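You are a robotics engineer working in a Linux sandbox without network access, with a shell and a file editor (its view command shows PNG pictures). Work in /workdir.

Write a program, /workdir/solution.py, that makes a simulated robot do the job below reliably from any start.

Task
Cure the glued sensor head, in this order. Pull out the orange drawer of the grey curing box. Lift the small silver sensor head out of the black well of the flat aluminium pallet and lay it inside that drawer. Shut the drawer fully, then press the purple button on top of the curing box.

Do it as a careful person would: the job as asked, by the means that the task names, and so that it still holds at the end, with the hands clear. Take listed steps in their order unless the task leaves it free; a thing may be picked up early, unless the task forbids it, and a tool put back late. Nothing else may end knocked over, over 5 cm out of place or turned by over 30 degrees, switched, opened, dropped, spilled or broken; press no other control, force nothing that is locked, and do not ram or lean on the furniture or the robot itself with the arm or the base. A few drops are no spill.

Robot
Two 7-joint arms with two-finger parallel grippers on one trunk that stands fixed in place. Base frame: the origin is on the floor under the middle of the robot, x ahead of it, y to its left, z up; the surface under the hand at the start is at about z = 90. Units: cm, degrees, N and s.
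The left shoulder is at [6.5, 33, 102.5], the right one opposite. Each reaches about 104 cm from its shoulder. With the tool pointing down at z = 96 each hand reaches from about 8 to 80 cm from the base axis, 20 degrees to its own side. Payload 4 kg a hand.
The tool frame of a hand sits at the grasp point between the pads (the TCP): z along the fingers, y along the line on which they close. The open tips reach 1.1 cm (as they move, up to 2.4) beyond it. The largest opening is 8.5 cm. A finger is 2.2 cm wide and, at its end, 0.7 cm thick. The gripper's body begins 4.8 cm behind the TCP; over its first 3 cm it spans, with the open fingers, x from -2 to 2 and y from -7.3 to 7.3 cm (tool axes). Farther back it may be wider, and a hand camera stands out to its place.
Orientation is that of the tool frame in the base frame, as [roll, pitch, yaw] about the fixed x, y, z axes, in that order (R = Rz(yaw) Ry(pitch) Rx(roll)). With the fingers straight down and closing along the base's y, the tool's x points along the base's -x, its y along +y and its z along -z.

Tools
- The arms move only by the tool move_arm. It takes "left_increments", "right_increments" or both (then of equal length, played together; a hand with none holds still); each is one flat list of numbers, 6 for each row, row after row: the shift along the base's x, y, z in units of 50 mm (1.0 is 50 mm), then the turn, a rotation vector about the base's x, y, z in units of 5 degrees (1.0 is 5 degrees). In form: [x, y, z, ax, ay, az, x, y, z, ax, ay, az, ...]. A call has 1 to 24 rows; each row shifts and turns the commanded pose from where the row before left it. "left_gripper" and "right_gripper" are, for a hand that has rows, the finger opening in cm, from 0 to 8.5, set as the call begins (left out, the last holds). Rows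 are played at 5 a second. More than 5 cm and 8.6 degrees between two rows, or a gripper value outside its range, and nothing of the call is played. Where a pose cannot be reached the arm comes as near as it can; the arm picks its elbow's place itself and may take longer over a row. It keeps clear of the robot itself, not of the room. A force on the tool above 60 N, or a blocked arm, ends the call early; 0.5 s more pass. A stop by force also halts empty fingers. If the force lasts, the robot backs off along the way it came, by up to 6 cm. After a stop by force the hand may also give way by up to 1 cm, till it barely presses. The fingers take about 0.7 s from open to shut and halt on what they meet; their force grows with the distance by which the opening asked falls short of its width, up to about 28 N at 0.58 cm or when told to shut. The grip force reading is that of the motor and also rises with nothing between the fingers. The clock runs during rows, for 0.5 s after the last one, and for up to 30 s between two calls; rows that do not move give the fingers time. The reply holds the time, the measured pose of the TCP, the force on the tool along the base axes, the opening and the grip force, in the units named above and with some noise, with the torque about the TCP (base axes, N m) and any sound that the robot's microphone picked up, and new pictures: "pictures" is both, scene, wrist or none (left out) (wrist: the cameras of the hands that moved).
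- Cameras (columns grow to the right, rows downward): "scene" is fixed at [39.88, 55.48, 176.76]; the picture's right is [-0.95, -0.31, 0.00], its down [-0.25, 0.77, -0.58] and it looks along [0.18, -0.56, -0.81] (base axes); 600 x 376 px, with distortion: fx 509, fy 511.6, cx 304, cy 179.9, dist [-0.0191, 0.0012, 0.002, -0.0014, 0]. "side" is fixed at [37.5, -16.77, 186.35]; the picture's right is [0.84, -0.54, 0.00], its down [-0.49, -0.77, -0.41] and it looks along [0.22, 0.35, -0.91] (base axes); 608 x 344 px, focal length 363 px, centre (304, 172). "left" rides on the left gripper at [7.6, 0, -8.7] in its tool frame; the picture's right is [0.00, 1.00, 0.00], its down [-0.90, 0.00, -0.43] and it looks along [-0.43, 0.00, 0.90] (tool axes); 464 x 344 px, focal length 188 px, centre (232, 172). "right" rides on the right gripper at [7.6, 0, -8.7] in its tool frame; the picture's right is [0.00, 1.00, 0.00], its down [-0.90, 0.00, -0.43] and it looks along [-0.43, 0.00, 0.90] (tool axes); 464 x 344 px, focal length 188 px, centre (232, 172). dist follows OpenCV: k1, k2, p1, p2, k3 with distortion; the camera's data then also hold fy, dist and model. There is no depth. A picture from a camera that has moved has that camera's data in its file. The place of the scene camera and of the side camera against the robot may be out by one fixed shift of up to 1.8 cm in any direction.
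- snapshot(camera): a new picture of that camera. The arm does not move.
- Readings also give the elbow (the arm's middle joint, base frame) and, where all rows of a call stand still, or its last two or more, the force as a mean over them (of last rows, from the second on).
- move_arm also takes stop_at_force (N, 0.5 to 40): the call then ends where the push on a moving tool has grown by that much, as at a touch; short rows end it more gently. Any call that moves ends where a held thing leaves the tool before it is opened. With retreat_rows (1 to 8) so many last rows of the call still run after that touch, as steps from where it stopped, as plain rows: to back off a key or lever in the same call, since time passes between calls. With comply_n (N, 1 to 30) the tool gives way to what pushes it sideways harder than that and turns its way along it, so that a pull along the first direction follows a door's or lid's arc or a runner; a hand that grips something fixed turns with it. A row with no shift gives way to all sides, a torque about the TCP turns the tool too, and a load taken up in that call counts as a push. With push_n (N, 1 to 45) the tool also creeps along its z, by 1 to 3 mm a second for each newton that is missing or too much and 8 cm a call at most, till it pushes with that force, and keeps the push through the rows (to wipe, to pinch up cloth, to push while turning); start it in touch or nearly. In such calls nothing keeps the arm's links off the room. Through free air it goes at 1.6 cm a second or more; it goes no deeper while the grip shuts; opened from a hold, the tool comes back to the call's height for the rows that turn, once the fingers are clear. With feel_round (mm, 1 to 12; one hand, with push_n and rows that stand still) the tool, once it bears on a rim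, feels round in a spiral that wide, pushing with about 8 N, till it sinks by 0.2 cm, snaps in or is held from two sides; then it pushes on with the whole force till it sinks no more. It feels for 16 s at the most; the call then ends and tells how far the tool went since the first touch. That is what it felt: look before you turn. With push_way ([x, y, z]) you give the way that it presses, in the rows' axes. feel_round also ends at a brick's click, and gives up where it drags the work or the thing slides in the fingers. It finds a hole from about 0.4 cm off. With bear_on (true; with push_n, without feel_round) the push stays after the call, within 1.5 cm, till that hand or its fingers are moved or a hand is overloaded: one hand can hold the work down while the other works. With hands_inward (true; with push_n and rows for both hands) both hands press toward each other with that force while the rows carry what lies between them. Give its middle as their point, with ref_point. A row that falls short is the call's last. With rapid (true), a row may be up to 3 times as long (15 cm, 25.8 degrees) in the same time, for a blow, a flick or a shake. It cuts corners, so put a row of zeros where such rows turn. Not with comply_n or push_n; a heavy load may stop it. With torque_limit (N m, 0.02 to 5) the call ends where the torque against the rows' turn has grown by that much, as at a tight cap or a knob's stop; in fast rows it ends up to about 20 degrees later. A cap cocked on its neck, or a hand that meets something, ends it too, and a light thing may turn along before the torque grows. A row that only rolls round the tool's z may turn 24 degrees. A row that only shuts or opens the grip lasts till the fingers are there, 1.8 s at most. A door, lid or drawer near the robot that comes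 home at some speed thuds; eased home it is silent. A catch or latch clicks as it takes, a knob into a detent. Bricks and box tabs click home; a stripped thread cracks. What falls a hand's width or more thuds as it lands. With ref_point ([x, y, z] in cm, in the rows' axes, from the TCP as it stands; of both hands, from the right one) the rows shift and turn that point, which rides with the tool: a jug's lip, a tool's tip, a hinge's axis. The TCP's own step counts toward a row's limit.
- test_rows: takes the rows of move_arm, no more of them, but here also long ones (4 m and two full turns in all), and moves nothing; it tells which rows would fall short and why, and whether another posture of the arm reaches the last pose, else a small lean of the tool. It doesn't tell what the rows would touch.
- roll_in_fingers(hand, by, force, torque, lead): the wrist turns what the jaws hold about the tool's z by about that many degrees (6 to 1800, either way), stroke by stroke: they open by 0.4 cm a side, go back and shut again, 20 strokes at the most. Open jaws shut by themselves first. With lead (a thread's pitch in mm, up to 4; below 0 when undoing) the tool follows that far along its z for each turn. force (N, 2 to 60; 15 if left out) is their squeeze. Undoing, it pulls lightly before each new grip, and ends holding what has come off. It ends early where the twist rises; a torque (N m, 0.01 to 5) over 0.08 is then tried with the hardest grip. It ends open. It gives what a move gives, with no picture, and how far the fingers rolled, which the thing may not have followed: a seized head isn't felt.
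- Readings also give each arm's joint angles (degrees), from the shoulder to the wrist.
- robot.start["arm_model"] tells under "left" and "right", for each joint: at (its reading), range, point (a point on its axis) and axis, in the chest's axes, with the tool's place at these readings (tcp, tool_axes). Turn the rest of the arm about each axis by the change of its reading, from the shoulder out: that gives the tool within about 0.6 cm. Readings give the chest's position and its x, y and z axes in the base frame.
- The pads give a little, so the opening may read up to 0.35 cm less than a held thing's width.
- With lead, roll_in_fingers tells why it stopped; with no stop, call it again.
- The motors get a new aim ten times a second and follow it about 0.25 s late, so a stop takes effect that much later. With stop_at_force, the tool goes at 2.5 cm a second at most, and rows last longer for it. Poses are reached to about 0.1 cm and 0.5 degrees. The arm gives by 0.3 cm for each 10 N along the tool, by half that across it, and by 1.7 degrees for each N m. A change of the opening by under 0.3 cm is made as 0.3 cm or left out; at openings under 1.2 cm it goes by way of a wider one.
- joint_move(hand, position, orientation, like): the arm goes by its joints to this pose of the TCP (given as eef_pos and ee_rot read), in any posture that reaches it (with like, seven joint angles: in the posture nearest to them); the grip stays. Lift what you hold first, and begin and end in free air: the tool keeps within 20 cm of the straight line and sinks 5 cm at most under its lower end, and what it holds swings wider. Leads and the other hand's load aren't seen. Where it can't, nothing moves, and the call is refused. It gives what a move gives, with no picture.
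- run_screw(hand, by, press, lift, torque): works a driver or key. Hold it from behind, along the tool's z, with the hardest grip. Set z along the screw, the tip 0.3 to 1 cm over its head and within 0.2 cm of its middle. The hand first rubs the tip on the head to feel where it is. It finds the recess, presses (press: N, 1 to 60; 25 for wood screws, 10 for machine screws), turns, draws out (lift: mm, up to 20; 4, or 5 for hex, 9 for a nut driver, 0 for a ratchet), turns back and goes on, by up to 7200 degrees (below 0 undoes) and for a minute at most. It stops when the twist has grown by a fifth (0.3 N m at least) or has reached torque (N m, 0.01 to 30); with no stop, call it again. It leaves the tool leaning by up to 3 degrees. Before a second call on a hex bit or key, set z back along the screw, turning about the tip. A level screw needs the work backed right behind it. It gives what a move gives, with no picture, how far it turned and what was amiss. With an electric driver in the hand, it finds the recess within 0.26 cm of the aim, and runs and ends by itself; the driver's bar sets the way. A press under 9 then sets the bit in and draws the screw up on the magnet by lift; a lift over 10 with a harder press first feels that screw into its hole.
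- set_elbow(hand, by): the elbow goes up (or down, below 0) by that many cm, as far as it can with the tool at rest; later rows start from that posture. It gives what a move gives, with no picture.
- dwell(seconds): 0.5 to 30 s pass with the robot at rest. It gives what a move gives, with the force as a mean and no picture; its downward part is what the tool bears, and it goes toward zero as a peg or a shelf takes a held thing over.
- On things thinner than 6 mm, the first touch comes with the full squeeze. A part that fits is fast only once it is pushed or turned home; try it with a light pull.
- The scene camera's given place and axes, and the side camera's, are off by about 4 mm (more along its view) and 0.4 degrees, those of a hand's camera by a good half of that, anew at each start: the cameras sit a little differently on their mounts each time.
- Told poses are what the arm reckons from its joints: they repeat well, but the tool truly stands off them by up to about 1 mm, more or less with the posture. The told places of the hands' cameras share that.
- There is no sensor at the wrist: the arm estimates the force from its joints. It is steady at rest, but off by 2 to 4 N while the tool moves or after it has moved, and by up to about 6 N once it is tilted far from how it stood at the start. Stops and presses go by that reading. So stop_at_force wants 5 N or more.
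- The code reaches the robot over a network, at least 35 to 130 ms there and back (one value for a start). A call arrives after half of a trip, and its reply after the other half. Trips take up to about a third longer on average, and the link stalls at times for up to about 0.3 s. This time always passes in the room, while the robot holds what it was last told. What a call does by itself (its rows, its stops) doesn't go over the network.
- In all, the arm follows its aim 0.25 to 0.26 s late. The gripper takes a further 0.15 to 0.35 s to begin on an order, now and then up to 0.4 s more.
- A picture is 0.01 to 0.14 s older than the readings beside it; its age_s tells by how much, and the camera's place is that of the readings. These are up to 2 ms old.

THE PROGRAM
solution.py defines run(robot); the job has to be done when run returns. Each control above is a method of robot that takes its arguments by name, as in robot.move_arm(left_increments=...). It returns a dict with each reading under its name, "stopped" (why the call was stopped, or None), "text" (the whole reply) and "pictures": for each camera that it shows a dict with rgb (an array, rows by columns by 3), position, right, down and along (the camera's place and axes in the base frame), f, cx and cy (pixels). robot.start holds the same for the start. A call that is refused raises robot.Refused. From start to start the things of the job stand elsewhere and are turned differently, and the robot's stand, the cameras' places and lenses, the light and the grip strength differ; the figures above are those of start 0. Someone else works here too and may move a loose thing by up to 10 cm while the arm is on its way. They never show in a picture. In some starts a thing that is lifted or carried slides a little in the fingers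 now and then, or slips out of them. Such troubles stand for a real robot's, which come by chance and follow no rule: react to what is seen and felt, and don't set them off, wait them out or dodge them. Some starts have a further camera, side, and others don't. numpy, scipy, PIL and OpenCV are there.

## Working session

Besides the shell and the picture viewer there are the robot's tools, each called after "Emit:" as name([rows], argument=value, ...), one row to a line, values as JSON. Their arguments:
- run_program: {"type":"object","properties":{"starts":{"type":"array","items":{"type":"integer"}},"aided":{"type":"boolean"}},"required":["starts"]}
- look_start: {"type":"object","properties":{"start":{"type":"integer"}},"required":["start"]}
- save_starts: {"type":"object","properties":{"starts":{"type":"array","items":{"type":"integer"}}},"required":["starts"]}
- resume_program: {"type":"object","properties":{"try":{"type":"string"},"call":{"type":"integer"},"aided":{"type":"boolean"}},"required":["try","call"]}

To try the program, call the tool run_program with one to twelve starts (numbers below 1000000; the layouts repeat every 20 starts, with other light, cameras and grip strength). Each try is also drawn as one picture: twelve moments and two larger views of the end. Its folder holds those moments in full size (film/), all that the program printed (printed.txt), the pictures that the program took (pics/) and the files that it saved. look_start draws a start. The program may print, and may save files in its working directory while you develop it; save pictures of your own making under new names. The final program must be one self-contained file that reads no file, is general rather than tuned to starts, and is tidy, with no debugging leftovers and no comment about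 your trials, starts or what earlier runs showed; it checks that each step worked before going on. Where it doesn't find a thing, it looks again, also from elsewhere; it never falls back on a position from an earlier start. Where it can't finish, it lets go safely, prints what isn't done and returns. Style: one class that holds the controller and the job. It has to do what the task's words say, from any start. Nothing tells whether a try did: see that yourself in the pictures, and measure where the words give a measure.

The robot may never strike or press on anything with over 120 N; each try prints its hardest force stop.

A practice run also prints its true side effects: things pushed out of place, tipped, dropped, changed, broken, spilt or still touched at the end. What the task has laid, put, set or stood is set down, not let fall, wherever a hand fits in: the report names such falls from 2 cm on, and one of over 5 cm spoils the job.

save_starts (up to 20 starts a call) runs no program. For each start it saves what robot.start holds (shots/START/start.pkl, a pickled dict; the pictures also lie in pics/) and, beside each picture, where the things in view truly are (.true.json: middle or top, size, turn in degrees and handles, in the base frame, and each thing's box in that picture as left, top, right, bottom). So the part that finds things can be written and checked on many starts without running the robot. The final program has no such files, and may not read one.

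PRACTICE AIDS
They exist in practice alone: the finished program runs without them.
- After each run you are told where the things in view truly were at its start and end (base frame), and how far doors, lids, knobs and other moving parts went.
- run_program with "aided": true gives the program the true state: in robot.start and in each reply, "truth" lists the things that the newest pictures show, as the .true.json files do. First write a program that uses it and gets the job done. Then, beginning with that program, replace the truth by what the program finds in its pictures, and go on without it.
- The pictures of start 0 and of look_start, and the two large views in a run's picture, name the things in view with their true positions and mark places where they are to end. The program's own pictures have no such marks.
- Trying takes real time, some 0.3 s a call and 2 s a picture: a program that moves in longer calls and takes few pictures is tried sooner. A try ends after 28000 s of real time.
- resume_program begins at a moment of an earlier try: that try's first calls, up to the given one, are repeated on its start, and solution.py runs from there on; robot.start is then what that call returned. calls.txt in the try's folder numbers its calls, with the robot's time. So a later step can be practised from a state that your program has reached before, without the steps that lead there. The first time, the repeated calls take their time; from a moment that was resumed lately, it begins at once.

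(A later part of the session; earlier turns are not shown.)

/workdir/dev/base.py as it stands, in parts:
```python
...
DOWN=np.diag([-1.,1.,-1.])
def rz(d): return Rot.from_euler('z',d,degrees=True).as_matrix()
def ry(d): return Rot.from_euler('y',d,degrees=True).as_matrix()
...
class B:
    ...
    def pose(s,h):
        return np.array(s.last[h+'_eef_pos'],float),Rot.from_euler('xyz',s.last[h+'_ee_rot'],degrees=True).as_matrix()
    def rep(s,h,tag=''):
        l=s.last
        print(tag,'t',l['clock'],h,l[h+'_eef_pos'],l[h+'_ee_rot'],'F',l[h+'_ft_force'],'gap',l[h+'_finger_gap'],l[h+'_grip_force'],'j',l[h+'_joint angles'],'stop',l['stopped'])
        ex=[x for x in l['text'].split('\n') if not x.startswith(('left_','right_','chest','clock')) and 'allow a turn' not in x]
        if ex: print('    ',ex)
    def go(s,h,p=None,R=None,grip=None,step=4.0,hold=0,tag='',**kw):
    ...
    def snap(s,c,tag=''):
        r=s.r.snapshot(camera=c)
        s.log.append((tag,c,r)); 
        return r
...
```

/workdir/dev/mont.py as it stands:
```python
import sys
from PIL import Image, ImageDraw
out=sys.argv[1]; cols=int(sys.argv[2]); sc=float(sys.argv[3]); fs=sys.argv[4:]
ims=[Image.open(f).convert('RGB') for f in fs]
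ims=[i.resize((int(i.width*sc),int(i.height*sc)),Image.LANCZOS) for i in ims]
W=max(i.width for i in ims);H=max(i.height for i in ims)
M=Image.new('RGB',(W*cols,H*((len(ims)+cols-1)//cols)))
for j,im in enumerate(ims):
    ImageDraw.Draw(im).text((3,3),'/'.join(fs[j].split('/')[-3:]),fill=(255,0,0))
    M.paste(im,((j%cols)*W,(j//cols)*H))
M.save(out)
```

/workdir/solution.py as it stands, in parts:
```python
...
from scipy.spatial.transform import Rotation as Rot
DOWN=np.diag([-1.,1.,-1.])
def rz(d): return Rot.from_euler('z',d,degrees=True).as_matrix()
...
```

View /tmp/a.png

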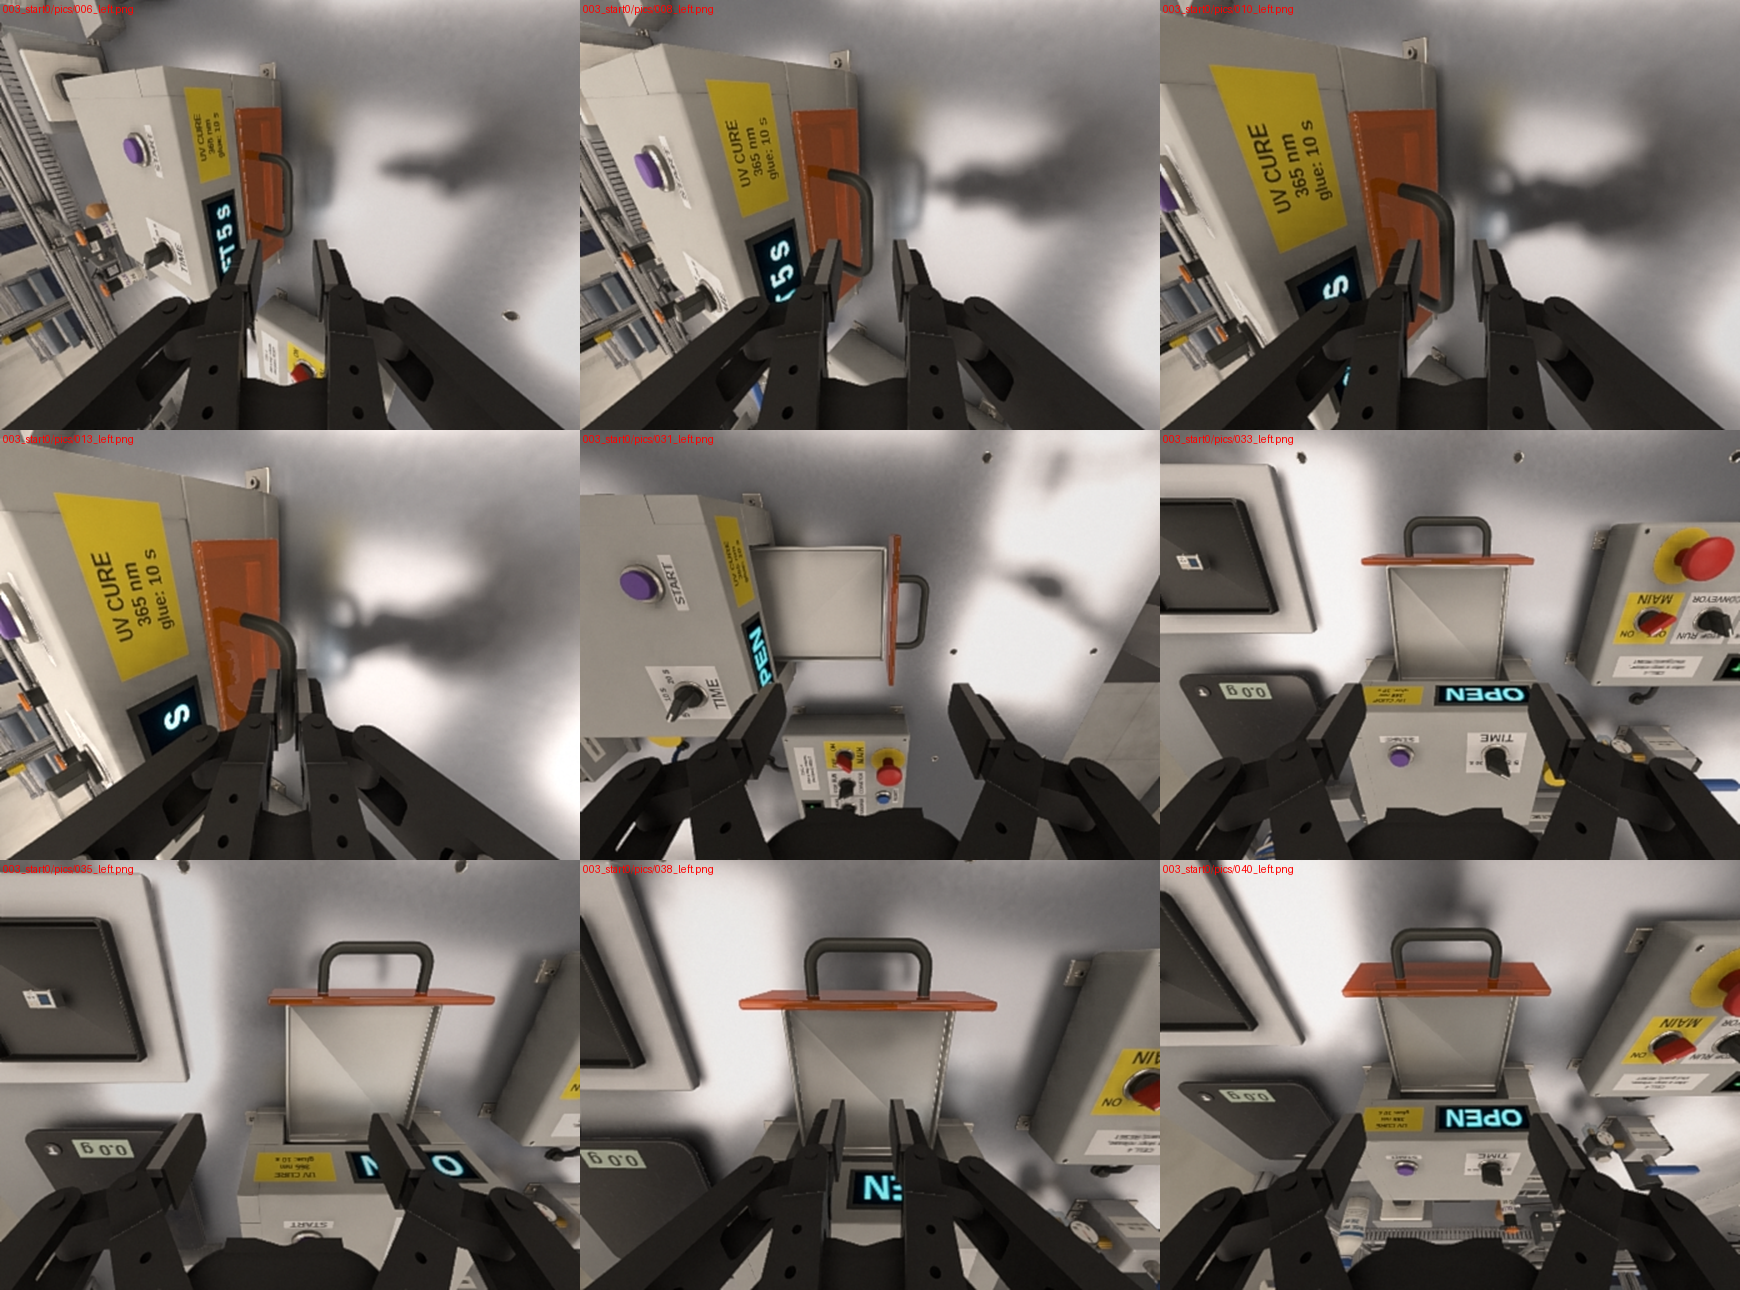

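View /tmp/b.png

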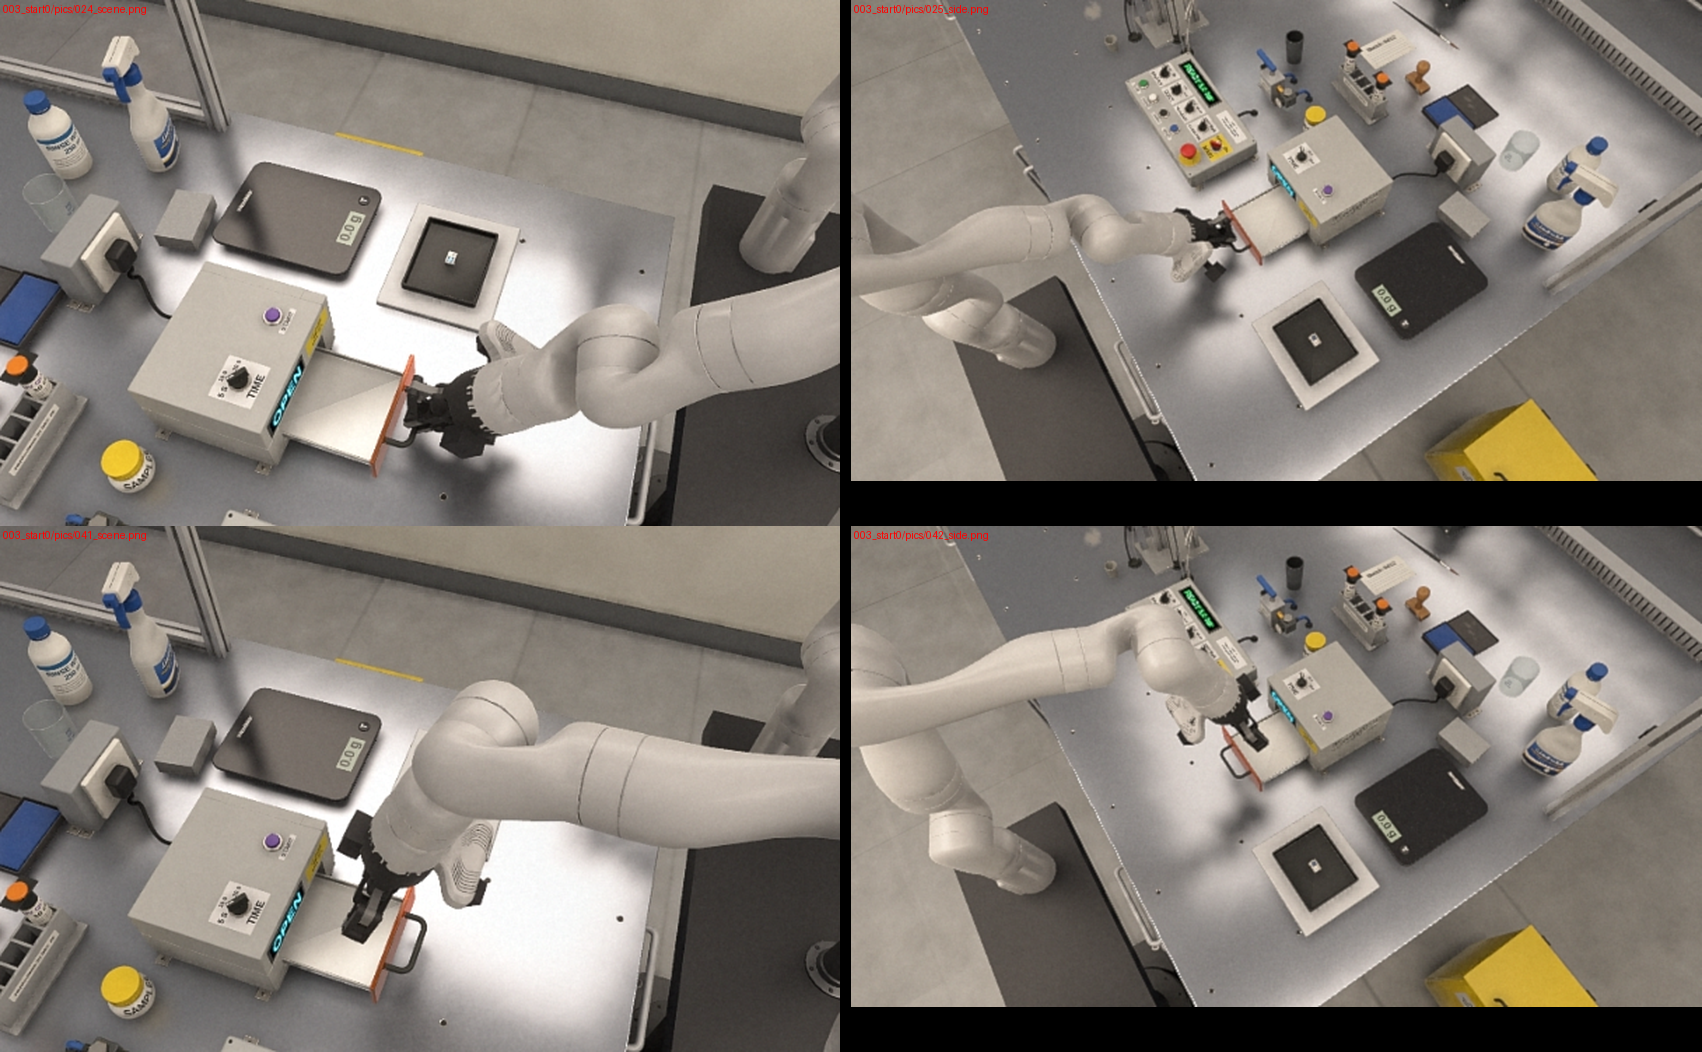

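```bash
cd /workdir; cat dev/base.py > solution.py; cat >> solution.py <<'E'
SH={'left':np.array([6.5,33,102.5]),'right':np.array([6.5,-33,102.5])}
def att(yaw,lean): return rz(yaw)@ry(-lean)@DOWN
def lean_for(h,ps,yaw=0,lim=69):
    for l in range(0,45,5):
        if all(np.linalg.norm(np.array(p)-31*att(yaw,l)[:,2]-SH[h])<lim for p in ps): return l
    return 45
def run(robot):
    b=B(robot)
    def tr(r,n):
        x=[t for t in r['truth'] if t['name']==n]
        return x[0] if x else None
    def see(tag=''):
        r=b.snap('left'); print('   truth',tag,tr(r,'sensor head'),(tr(r,'conveyor pallet') or {}).get('centre'),(tr(r,'curing drawer') or {}).get('now')); return r
    T={t['name']:t for t in robot.start['truth']}
    H=np.array(T['curing drawer']['handles'][0]); S=np.array(T['sensor head']['centre']); K=np.array(T['purple start button']['handles'][0])
    b.go('right',[32,-42,122],rz(-20)@DOWN)
    b.go('left',H+[-8,0,17],att(0,0)); see()
    b.go('left',H+[-5,0,8],att(0,0)); see()
    R=ry(-35)@rz(90)@DOWN; z=R[:,2]
    b.go('left',H-z*8,R,grip=2.8); see()
    b.go('left',H-z*1.3,R,stop_at_force=8)
    b.go('left',grip=0,hold=4)
    p=b.pose('left')[0]
    b.go('left',p+[-11,0,0],R,stop_at_force=15,step=1)
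    b.go('left',p+[-12.3,0,0],R,stop_at_force=8,step=0.15)
    b.go('left',grip=2.8,hold=3); pull=b.pose('left')[0]
    b.go('left',pull-z*8)
    tray=H+[-2.4,0,-2.1]
    mid=(tray+S)/2+[0,0,16]
    b.go('left',mid,att(0,lean_for('left',[mid])),grip=8.5); r=see('survey')
    for attempt in range(3):
        t=tr(r,'sensor head')
        if t: S=np.array(t['centre'])
        l=lean_for('left',[S+[0,0,6],tray+[0,0,6]]); G=att(0,l); gz=G[:,2]; print('lean',l)
        b.go('left',S+[0,0,8],G,grip=4); r=see('above'); t=tr(r,'sensor head')
        if t: S=np.array(t['centre'])
        low=2.25*gz+1.1*np.sin(np.radians(l))*np.array([0,0,-1])
        tcp=S+[0,0,-0.5]-low
        b.go('left',tcp+[0,0,2.0],G); r=see('near'); t=tr(r,'sensor head')
        if t and np.linalg.norm(np.array(t['centre'])-S)>0.3: continue
        b.go('left',tcp+[0,0,0.6],G,stop_at_force=6)
        b.go('left',tcp+[0,0,-0.6],G,stop_at_force=5,step=0.1,hold=0); print('touch dz',b.pose('left')[0]-tcp)
        b.go('left',b.pose('left')[0]+[0,0,0.25]); see('at')
        b.go('left',grip=0,hold=4); see('held')
        g=b.pose('left')[0]
        r=b.go('left',g+[0,0,3],G,step=1); see('lifted')
        if not r['stopped']:
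            off=g-S; dst=tray+[0,0,0.5]+off
            r=b.go('left',[dst[0],dst[1],g[2]+3],G,step=2); see('carried')
        if r['stopped'] or r['left_finger_gap']<0.7:
            print('SLIP'); b.snap('scene'); b.go('left',b.pose('left')[0]+[0,0,5],grip=8.5); see('after slip')
            b.go('left',mid,att(0,lean_for('left',[mid]))); r=see('survey'); continue
        b.go('left',dst+[0,0,0.6],G,stop_at_force=6)
        b.go('left',dst+[0,0,-0.8],G,stop_at_force=5,step=0.1); print('place dz',b.pose('left')[0]-dst)
        b.go('left',grip=4,hold=3); see('released')
        b.go('left',b.pose('left')[0]+[0,0,6],grip=4); see('up')
        break
    b.go('left',mid,att(0,lean_for('left',[mid])),grip=8.5); r=see('survey')
    b.go('left',pull-z*9,R,grip=2.8); see()
    b.go('left',pull,R,stop_at_force=8)
    b.go('left',grip=0,hold=4)
    b.go('left',p+[-0.6,0,0],R,stop_at_force=15,step=1)
    b.go('left',p+[0.8,0,0],R,stop_at_force=8,step=0.15)
    b.go('left',grip=2.8,hold=3)
    b.go('left',b.pose('left')[0]-z*8); see('shut')
    b.go('left',H+[-8,0,17],att(0,0),grip=8.5); see()
    l=lean_for('left',[K+[0,0,7]]); G=att(0,l); print('lean',l)
    tcp=K-2.4*G[:,2]+1.1*G[:,0]*(-1 if l>0 else 0)
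    b.go('left',tcp+[0,0,4],G,grip=0); see('btn')
    b.go('left',tcp+[0,0,0.8],G,stop_at_force=6)
    b.go('left',tcp+[0,0,-1.0],G,stop_at_force=8,step=0.1); print('press dz',b.pose('left')[0]-tcp); b.snap('scene')
    b.go('left',tcp+[0,0,4],G); see()
    b.go('left',H+[-8,0,17],att(0,0),grip=8.5); see()
    b.last=robot.dwell(seconds=2); b.rep('left'); see()
    b.last=robot.dwell(seconds=6); b.rep('left'); see()
E
cp solution.py dev/aided1.py
```

```text
(no output)
```

Emit:
run_program(starts=[16], aided=true)

```text
start 16: the program ran to its end; ended at 97 s after 61 calls; force stops 0; side effects: none; picture: runs/004_start16/film.png
truly, at the start (base frame, cm): curing drawer middle [76.0, 13.5, 92.7], slid to 0.0 (shut 0.0, open 11.5); sensor head middle [63.6, -12.0, 92.1], turned -90.0 degrees; purple start button middle [77.0, 9.0, 101.5], slid to -0.0 (shut 0.0, open 0.3); red emergency stop button middle [59.8, 34.5, 96.5], slid to 0.0 (shut 0.0, open 0.6); conveyor pallet middle [63.6, -12.0, 91.2], turned -90.0 degrees
truly, at the end (base frame, cm): curing drawer middle [76.0, 13.5, 92.7], slid to 0.0 (shut 0.0, open 11.5); sensor head middle [77.6, 13.4, 92.6], turned -90.0 degrees; purple start button middle [77.0, 9.0, 101.5], slid to -0.0 (shut 0.0, open 0.3); cure time dial middle [77.0, 18.0, 101.9], turned to 0.0 degrees (shut 0.0, open 110.0); red emergency stop button middle [59.8, 34.5, 96.5], slid to 0.0 (shut 0.0, open 0.6); main switch middle [65.7, 33.5, 95.4], turned to 90.0 degrees (shut 0.0, open 90.0); conveyor switch middle [65.7, 39.5, 95.4], turned to 0.0 degrees (shut 0.0, open 70.0); conveyor pallet middle [63.6, -12.0, 91.2], turned -90.0 degrees; blue reset button middle [60.3, 42.5, 95.0], slid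 to -0.0 (shut 0.0, open 0.3); transfer switch middle [65.7, 45.5, 95.4], turned to 0.0 degrees (shut 0.0, open 70.0); black camera button middle [60.3, 47.5, 95.0], slid to -0.0 (shut 0.0, open 0.3); lid middle [91.6, 29.0, 94.5], turned -91.0 degrees; sample jar middle [91.6, 29.0, 92.4], turned -91.0 degrees; top right drawer middle [47.7, 3.2, 74.8], slid to 0.0 (shut 0.0, open 36.0); bench scale tare button middle [76.4, -18.5, 91.9], slid to -0.0 (shut 0.0, open 0.2); bench scale middle [85.0, -13.0, 90.9], turned -90.0 degrees
truly, parts that move: curing drawer slides from 0 (shut) to 115 (open) mm: 0 at the start, 0 to 115 on the way, 0 at the end; purple start button slides from 0 (shut) to 3 (open) mm: -0 at the start, -0 to 3 on the way, -0 at the end; red emergency stop button slides from 0 (shut) to 6 (open) mm: 0 at the start, 0 to 0 on the way, 0 at the end; cure time dial turns from 0 (shut) to 110 (open) degrees: 0 at the start, 0 to 0 on the way, 0 at the end; main switch turns from 0 (shut) to 90 (open) degrees: 90 at the start, 90 to 90 on the way, 90 at the end; conveyor switch turns from 0 (shut) to 70 (open) degrees: 0 at the start, 0 to 0 on the way, 0 at the end; blue reset button slides from 0 (shut) to 3 (open) mm: -0 at the start, -0 to -0 on the way, -0 at the end; transfer switch turns from 0 (shut) to 70 (open) degrees: 0 at the start, 0 to 0 on the way, 0 at the end
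77.6, 13.4, 92.6], 'size': [2.1, 1.3, 1.0], 'yaw': -90.0, 'tilt': 0, 'foot_top_z': [92.1, 93.1]} [63.6, -12.0, 91.2] 0.0
 ->[ 60.4  13.5 111.2] t 76.6 left [60.47, 13.62, 111.23] [-179.9, -0.1, 179.6] F [0.1, -0.5, -0.5] gap 8.52 0.1 j [19.5, 40.6, 0.3, 35.2, -0.3, 104.3, 161.1] stop None
   truth  {'name': 'sensor head', 'centre': [77.6, 13.4, 92.6], 'size': [2.1, 1.3, 1.0], 'yaw': -90.0, 'tilt': 0, 'foot_top_z': [92.1, 93.1]} [63.6, -12.0, 91.2] 0.0
lean 30
 ->[ 76.75   9.   108.53] t 78.4 left [76.72, 8.94, 108.59] [180.0, 29.9, -179.9] F [-0.2, -3.1, 3.7] gap 0.0 15.8 j [24.7, 43.5, 3.8, 42.1, 9.2, 66.9, 155.8] stop None
   truth btn {'name': 'sensor head', 'centre': [77.6, 13.4, 92.6], 'size': [2.1, 1.3, 1.0], 'yaw': -90.0, 'tilt': 0, 'foot_top_z': [92.1, 93.1]} [63.6, -12.0, 91.2] 0.0
 ->[ 76.75   9.   105.33] t 80.4 left [76.78, 9.04, 105.23] [-180.0, 30.0, -180.0] F [0.1, -2.0, 2.7] gap 0.0 16.3 j [25.6, 43.2, 5.8, 48.8, 8.1, 60.4, 155.4] stop None
 ->[ 76.75   9.   103.53] t 84.6 left [76.8, 9.02, 104.13] [-179.9, 30.3, -179.9] F [-2.4, -1.7, 8.2] gap 0.0 10.0 j [25.7, 43.1, 5.8, 51.1, 8.4, 57.9, 154.8] stop None
     ['heard: click']
press dz [ 0.04737206  0.02       -0.39846097]
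 ->[ 76.75   9.   108.53] t 85.7 left [76.72, 9.08, 107.95] [-180.0, 29.9, -179.9] F [-1.2, -3.4, 1.7] gap 0.0 16.2 j [25.1, 43.2, 5.0, 43.8, 8.2, 65.5, 156.1] stop None
   truth  {'name': 'sensor head', 'centre': [77.6, 13.4, 92.6], 'size': [2.1, 1.3, 1.0], 'yaw': -90.0, 'tilt': 0, 'foot_top_z': [92.1, 93.1]} [63.6, -12.0, 91.2] 0.0
 ->[ 60.4  13.5 111.2] t 87.6 left [60.46, 13.44, 111.33] [-180.0, 0.4, 179.8] F [0.3, -0.6, 0.3] gap 8.52 0.1 j [19.3, 40.3, -1.3, 35.6, 1.0, 103.8, 160.2] stop None
   truth  {'name': 'sensor head', 'centre': [77.6, 13.4, 92.6], 'size': [2.1, 1.3, 1.0], 'yaw': -90.0, 'tilt': 0, 'foot_top_z': [92.1, 93.1]} [63.6, -12.0, 91.2] 0.0
 t 90.3 left [60.46, 13.43, 111.36] [-179.9, 0.0, 179.8] F [0.3, -0.3, 0.5] gap 8.52 0.1 j [19.2, 40.8, -1.3, 34.6, 0.8, 104.6, 160.3] stop None
   truth  {'name': 'sensor head', 'centre': [77.6, 13.4, 92.6], 'size': [2.1, 1.3, 1.0], 'yaw': -90.0, 'tilt': 0, 'foot_top_z': [92.1, 93.1]} [63.6, -12.0, 91.2] 0.0
 t 97.0 left [60.46, 13.44, 111.35] [-179.9, 0.0, 179.8] F [0.1, -0.4, 0.6] gap 8.52 0.1 j [19.2, 40.8, -1.3, 34.6, 0.8, 104.6, 160.2] stop None
   truth  {'name': 'sensor head', 'centre': [77.6, 13.4, 92.6], 'size': [2.1, 1.3, 1.0], 'yaw': -90.0, 'tilt': 0, 'foot_top_z': [92.1, 93.1]} [63.6, -12.0, 91.2] 0.0
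```

```bash
cd /workdir; D=runs/004_start16; grep -v "^   truth" $D/printed.txt | sed 's/ j \[.*\] stop/ stop/' | cut -c1-170 | head -48; grep "^   truth" $D/printed.txt | cut -c1-120 | sed -n '5,13p';  python3 dev/mont.py /tmp/a.png 4 0.95 $(ls $D/pics/*left.png | tail -20)
```

```text
 ->[ 32. -42. 122.] t 2.7 right [32.04, -42.04, 121.97] [179.6, 0.0, 160.0] F [-1.0, -0.5, -1.1] gap 8.52 0.1 stop None
 ->[ 60.4  13.5 111.2] t 4.9 left [60.41, 13.55, 111.2] [-180.0, -0.2, 180.0] F [-1.5, -0.9, 1.3] gap 8.52 0.1 stop None
 ->[ 63.4  13.5 102.2] t 6.2 left [63.43, 13.47, 102.24] [-180.0, -0.1, 180.0] F [0.1, -1.5, 1.4] gap 8.52 0.1 stop None
 ->[ 63.81  13.5  100.75] t 9.3 left [63.74, 13.44, 100.7] [-145.2, 0.0, -89.8] F [-1.4, -2.7, 4.0] gap 2.76 0.0 stop None
 ->[67.65 13.5  95.26] t 12.7 left [67.65, 13.54, 95.23] [-144.8, 0.2, -89.8] F [-1.8, -2.8, 3.9] gap 2.76 0.0 stop None
 ->[67.65 13.54 95.23] t 14.7 left [67.65, 13.53, 95.27] [-144.7, 0.0, -89.5] F [-1.4, -3.2, 4.6] gap 0.8 19.9 stop None
 ->[56.65 13.53 95.27] t 19.7 left [56.7, 13.54, 95.3] [-145.2, 0.0, -89.8] F [1.0, -1.2, 3.4] gap 0.8 19.7 stop None
 ->[55.35 13.53 95.27] t 22.0 left [56.18, 13.57, 95.29] [-144.8, -0.3, -89.9] F [-0.6, -2.6, 3.4] gap 0.8 19.3 stop stopped in row 9 (left hand): the force on the tool c
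     ["stopped in row 9 (left hand): the force on the tool changed by as much as was asked; the commanded pose now lies on the row's line, as far along as the tool got"]
 ->[56.18 13.57 95.29] t 23.9 left [56.13, 13.47, 95.26] [-144.9, 0.2, -90.9] F [-1.9, -2.5, 2.7] gap 2.84 0.0 stop None
 ->[ 51.54  13.47 101.81] t 25.1 left [51.57, 13.49, 101.81] [-144.9, 0.2, -91.0] F [-0.3, -3.3, 3.3] gap 2.84 0.1 stop None
 ->[ 64.8    0.75 108.1 ] t 28.1 left [64.76, 0.76, 108.05] [-179.8, 20.1, -179.6] F [-0.7, -1.4, 0.9] gap 8.52 0.0 stop None
lean 25
 ->[ 63.6 -12.  100.1] t 29.6 left [63.67, -12.02, 100.09] [179.8, 25.1, -180.0] F [-0.5, -2.4, 2.7] gap 4.04 0.0 stop None
 ->[ 62.65 -12.    96.1 ] t 30.7 left [62.56, -11.98, 96.15] [180.0, 25.1, 180.0] F [-1.1, -3.2, 3.2] gap 4.04 0.0 stop None
 ->[ 62.65 -12.    94.7 ] t 32.0 left [62.68, -12.03, 94.67] [-180.0, 25.0, 180.0] F [-1.3, -3.0, 2.9] gap 4.04 0.1 stop None
 ->[ 62.65 -12.    93.5 ] t 34.9 left [62.65, -12.01, 94.04] [-180.0, 24.9, 180.0] F [-1.7, -3.0, 3.9] gap 4.04 0.7 stop stopped in row 11 (left hand): the force on the t
     ["stopped in row 11 (left hand): the force on the tool changed by as much as was asked; the commanded pose now lies on the row's line, as far along as the tool got"]
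touch dz [ 0.00089109 -0.01       -0.06407261]
 ->[ 62.65 -12.01  94.29] t 35.7 left [62.68, -12.01, 94.26] [-180.0, 25.0, -180.0] F [-1.1, -2.6, 2.8] gap 4.04 0.1 stop None
 ->[ 62.68 -12.01  94.26] t 38.0 left [62.68, -12.01, 94.25] [-180.0, 25.0, -180.0] F [-1.0, -2.6, 2.8] gap 2.08 20.0 stop None
 ->[ 62.68 -12.01  97.25] t 39.3 left [62.61, -12.02, 97.25] [-180.0, 25.0, -180.0] F [-0.4, -3.3, 2.0] gap 2.08 19.3 stop None
 ->[65.08 13.49 97.25] t 42.8 left [65.12, 13.49, 97.33] [-180.0, 24.9, -180.0] F [-0.6, -2.3, 1.4] gap 2.08 19.4 stop None
 ->[65.08 13.49 95.35] t 44.3 left [65.03, 13.48, 95.29] [-180.0, 24.9, -180.0] F [0.1, -1.8, 2.3] gap 2.08 20.0 stop None
 ->[65.08 13.49 93.95] t 47.0 left [65.14, 13.43, 94.77] [-180.0, 24.9, -180.0] F [-0.3, -1.5, 3.3] gap 2.08 20.1 stop stopped in row 11 (left hand): the force on the too
     ["stopped in row 11 (left hand): the force on the tool changed by as much as was asked; the commanded pose now lies on the row's line, as far along as the tool got"]
place dz [ 0.06 -0.06  0.02]
 ->[65.14 13.43 94.77] t 48.8 left [65.15, 13.43, 94.78] [-180.0, 25.0, -180.0] F [0.0, -1.4, 2.6] gap 4.0 0.1 stop None
 ->[ 65.15  13.43 100.78] t 50.1 left [65.03, 13.5, 100.77] [180.0, 24.9, 180.0] F [-1.2, -1.4, 2.3] gap 4.0 0.1 stop None
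 ->[ 64.8    0.75 108.1 ] t 52.4 left [64.83, 0.74, 108.06] [-180.0, 20.0, 179.9] F [-1.5, -1.9, 2.1] gap 8.52 0.1 stop None
 ->[ 50.97  13.47 102.63] t 55.5 left [50.9, 13.46, 102.74] [-144.8, -0.1, -89.9] F [-1.0, -2.4, 3.0] gap 2.8 0.0 stop None
 ->[56.13 13.47 95.26] t 60.6 left [56.13, 13.4, 95.25] [-145.4, 0.1, -89.9] F [-1.9, -2.3, 2.9] gap 2.8 0.0 stop None
 ->[56.13 13.4  95.25] t 62.8 left [56.17, 13.4, 95.28] [-145.3, -0.2, -89.6] F [-0.3, -2.7, 4.3] gap 0.8 20.3 stop None
 ->[67.05 13.53 95.27] t 67.8 left [67.03, 13.37, 95.25] [-145.0, -0.1, -89.7] F [-2.0, -4.5, 5.4] gap 0.8 19.8 stop None
 ->[68.45 13.53 95.27] t 70.2 left [67.69, 13.39, 95.26] [-144.9, -0.2, -89.9] F [-1.3, -5.5, 5.0] gap 0.8 19.7 stop stopped in row 9 (left hand): the force on the tool c
     ['heard: click', "stopped in row 9 (left hand): the force on the tool changed by as much as was asked; the commanded pose now lies on the row's line, as far along as
 ->[67.69 13.39 95.26] t 72.0 left [67.69, 13.62, 95.24] [-144.9, 0.3, -90.5] F [-0.4, -3.4, 2.6] gap 2.84 0.0 stop None
 ->[ 63.1   13.62 101.79] t 73.4 left [63.04, 13.55, 101.77] [-144.9, 0.3, -90.5] F [-1.1, -2.2, 1.8] gap 2.84 0.1 stop None
 ->[ 60.4  13.5 111.2] t 76.6 left [60.47, 13.62, 111.23] [-179.9, -0.1, 179.6] F [0.1, -0.5, -0.5] gap 8.52 0.1 stop None
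lean 30
 ->[ 76.75   9.   108.53] t 78.4 left [76.72, 8.94, 108.59] [180.0, 29.9, -179.9] F [-0.2, -3.1, 3.7] gap 0.0 15.8 stop None
 ->[ 76.75   9.   105.33] t 80.4 left [76.78, 9.04, 105.23] [-180.0, 30.0, -180.0] F [0.1, -2.0, 2.7] gap 0.0 16.3 stop None
 ->[ 76.75   9.   103.53] t 84.6 left [76.8, 9.02, 104.13] [-179.9, 30.3, -179.9] F [-2.4, -1.7, 8.2] gap 0.0 10.0 stop None
     ['heard: click']
press dz [ 0.04737206  0.02       -0.39846097]
 ->[ 76.75   9.   108.53] t 85.7 left [76.72, 9.08, 107.95] [-180.0, 29.9, -179.9] F [-1.2, -3.4, 1.7] gap 0.0 16.2 stop None
 ->[ 60.4  13.5 111.2] t 87.6 left [60.46, 13.44, 111.33] [-180.0, 0.4, 179.8] F [0.3, -0.6, 0.3] gap 8.52 0.1 stop None
 t 90.3 left [60.46, 13.43, 111.36] [-179.9, 0.0, 179.8] F [0.3, -0.3, 0.5] gap 8.52 0.1 stop None
   truth above {'name': 'sensor head', 'centre': [63.6, -12.0, 92.1], 'size': [2.1, 1.3, 1.0], 'yaw': -90.0, 'tilt': 0, 
   truth near {'name': 'sensor head', 'centre': [63.6, -12.0, 92.1], 'size': [2.1, 1.3, 1.0], 'yaw': -90.0, 'tilt': 0, '
   truth at {'name': 'sensor head', 'centre': [63.6, -12.0, 92.1], 'size': [2.1, 1.3, 1.0], 'yaw': -90.0, 'tilt': 0, 'fo
   truth held {'name': 'sensor head', 'centre': [63.6, -12.0, 92.1], 'size': [2.1, 1.3, 1.0], 'yaw': -90.0, 'tilt': 0, '
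   truth lifted {'name': 'sensor head', 'centre': [63.6, -12.0, 95.1], 'size': [2.1, 1.3, 1.0], 'yaw': -90.0, 'tilt': 0,
   truth carried {'name': 'sensor head', 'centre': [66.1, 13.5, 95.1], 'size': [2.1, 1.3, 1.0], 'yaw': -90.0, 'tilt': 0,
   truth released {'name': 'sensor head', 'centre': [66.1, 13.4, 92.6], 'size': [2.1, 1.3, 1.0], 'yaw': -90.0, 'tilt': 0
   truth up {'name': 'sensor head', 'centre': [66.1, 13.4, 92.6], 'size': [2.1, 1.3, 1.0], 'yaw': -90.0, 'tilt': 0, 'foo
   truth survey {'name': 'sensor head', 'centre': [66.1, 13.4, 92.6], 'size': [2.1, 1.3, 1.0], 'yaw': -90.0, 'tilt': 0, 
```

View /tmp/a.png

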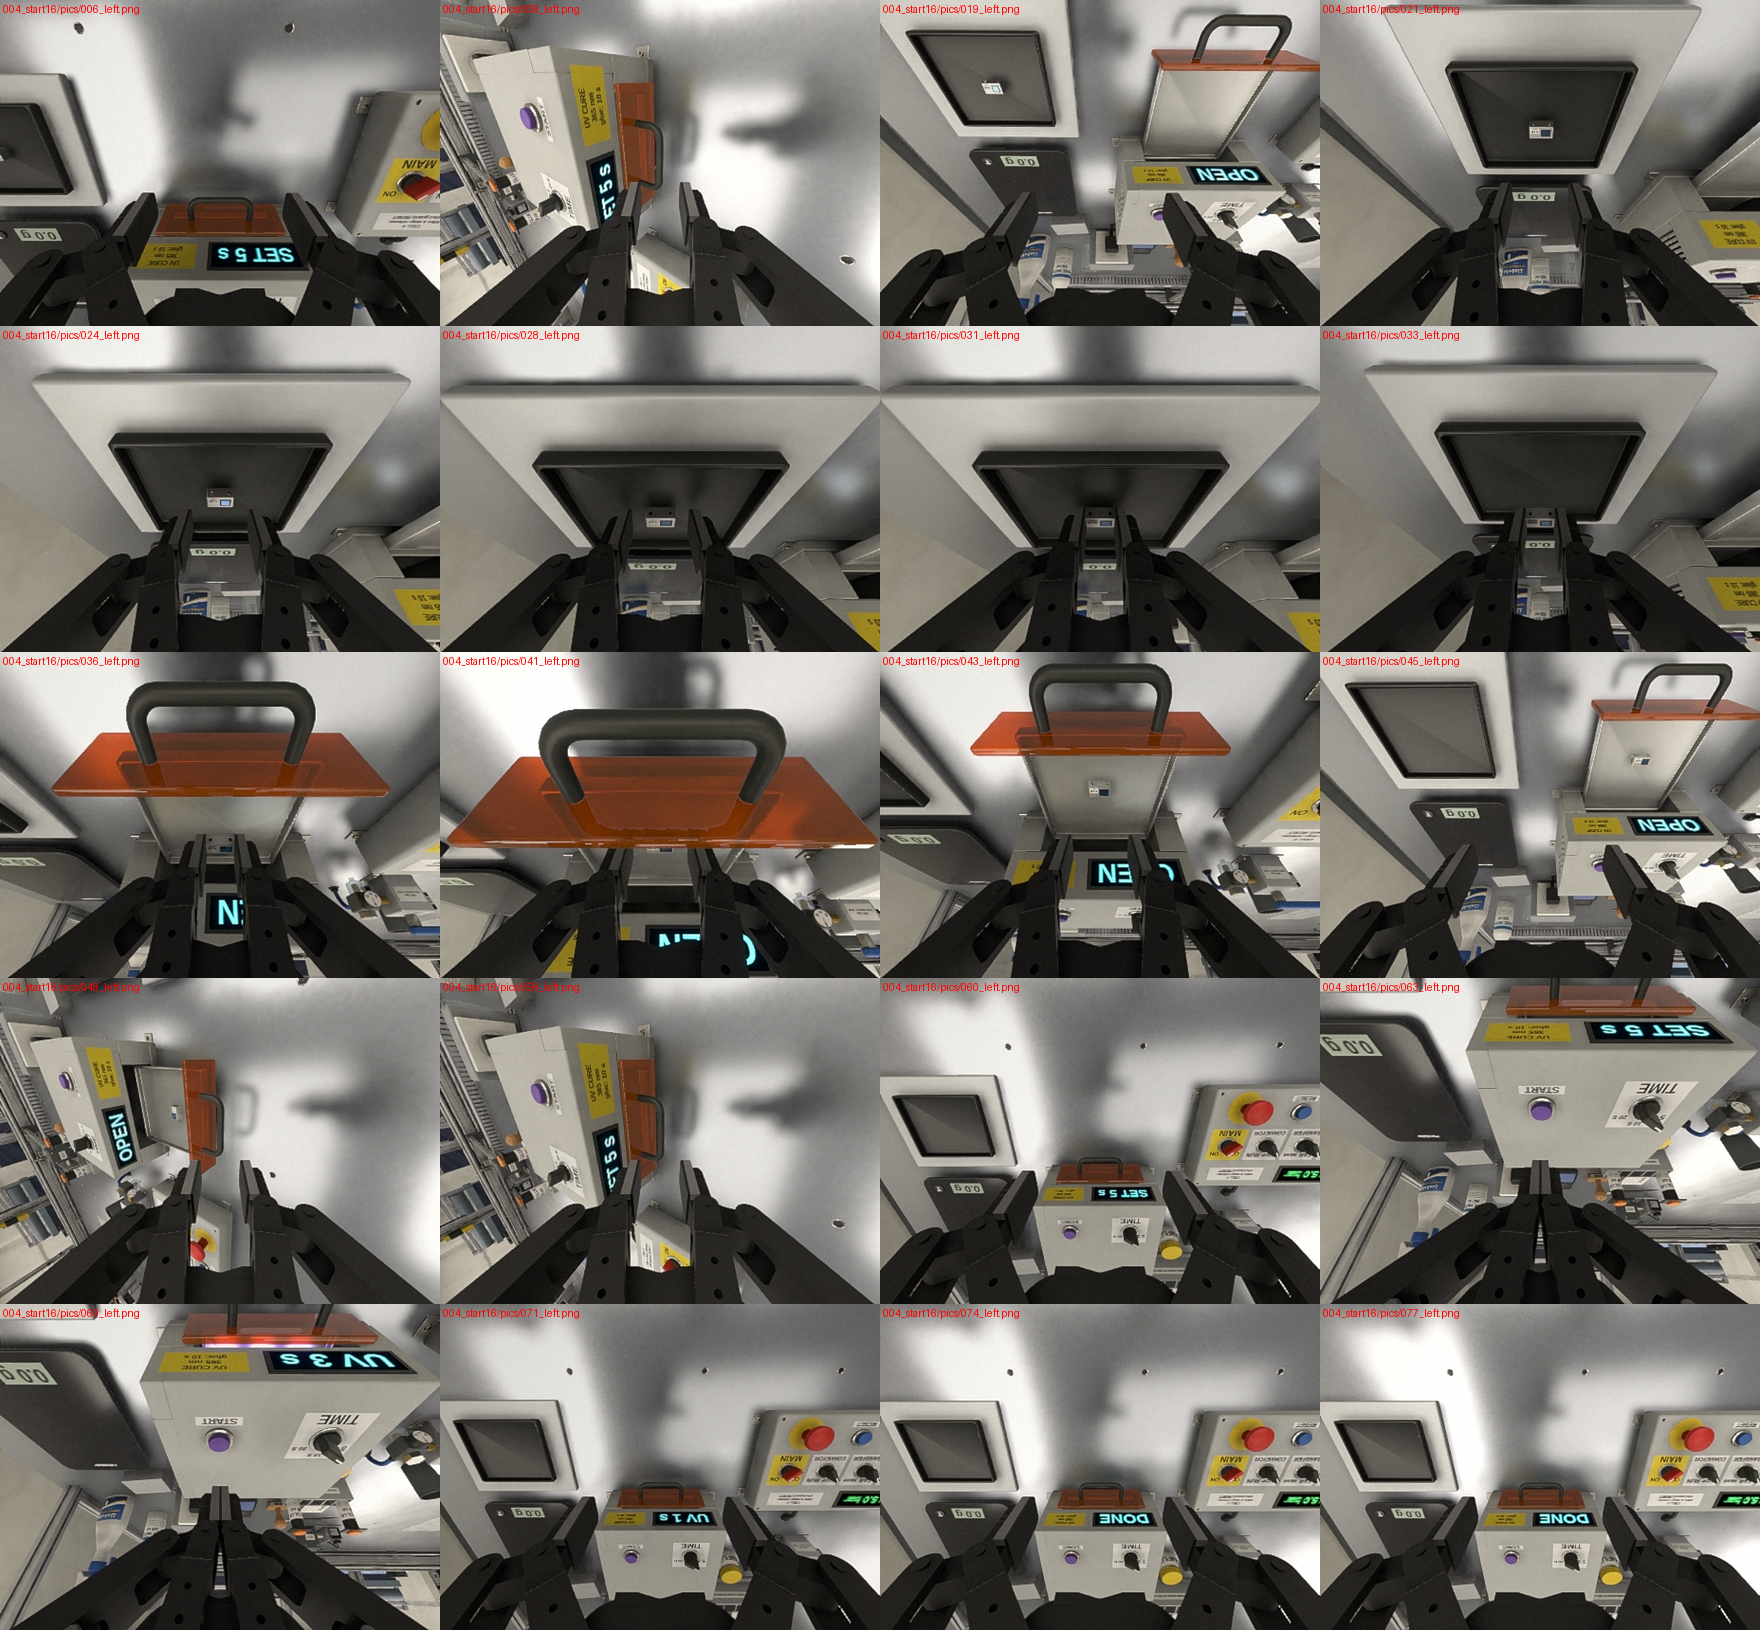

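```bash
cd /workdir; python3 - <<'E'
s=open('dev/aided1.py').read()
s=s.replace("DOWN=np.diag","import builtins\ndef print(*a):\n    with open('trace.txt','a') as f: builtins.print(*a,file=f)\nDOWN=np.diag",1).replace('lim=69','lim=70.5')
s=s.replace("print('SLIP');","print('SLIP'); builtins.print('SLIP');")
open('solution.py','w').write(s); open('dev/aided2.py','w').write(s)
E
```

```text
(no output)
```

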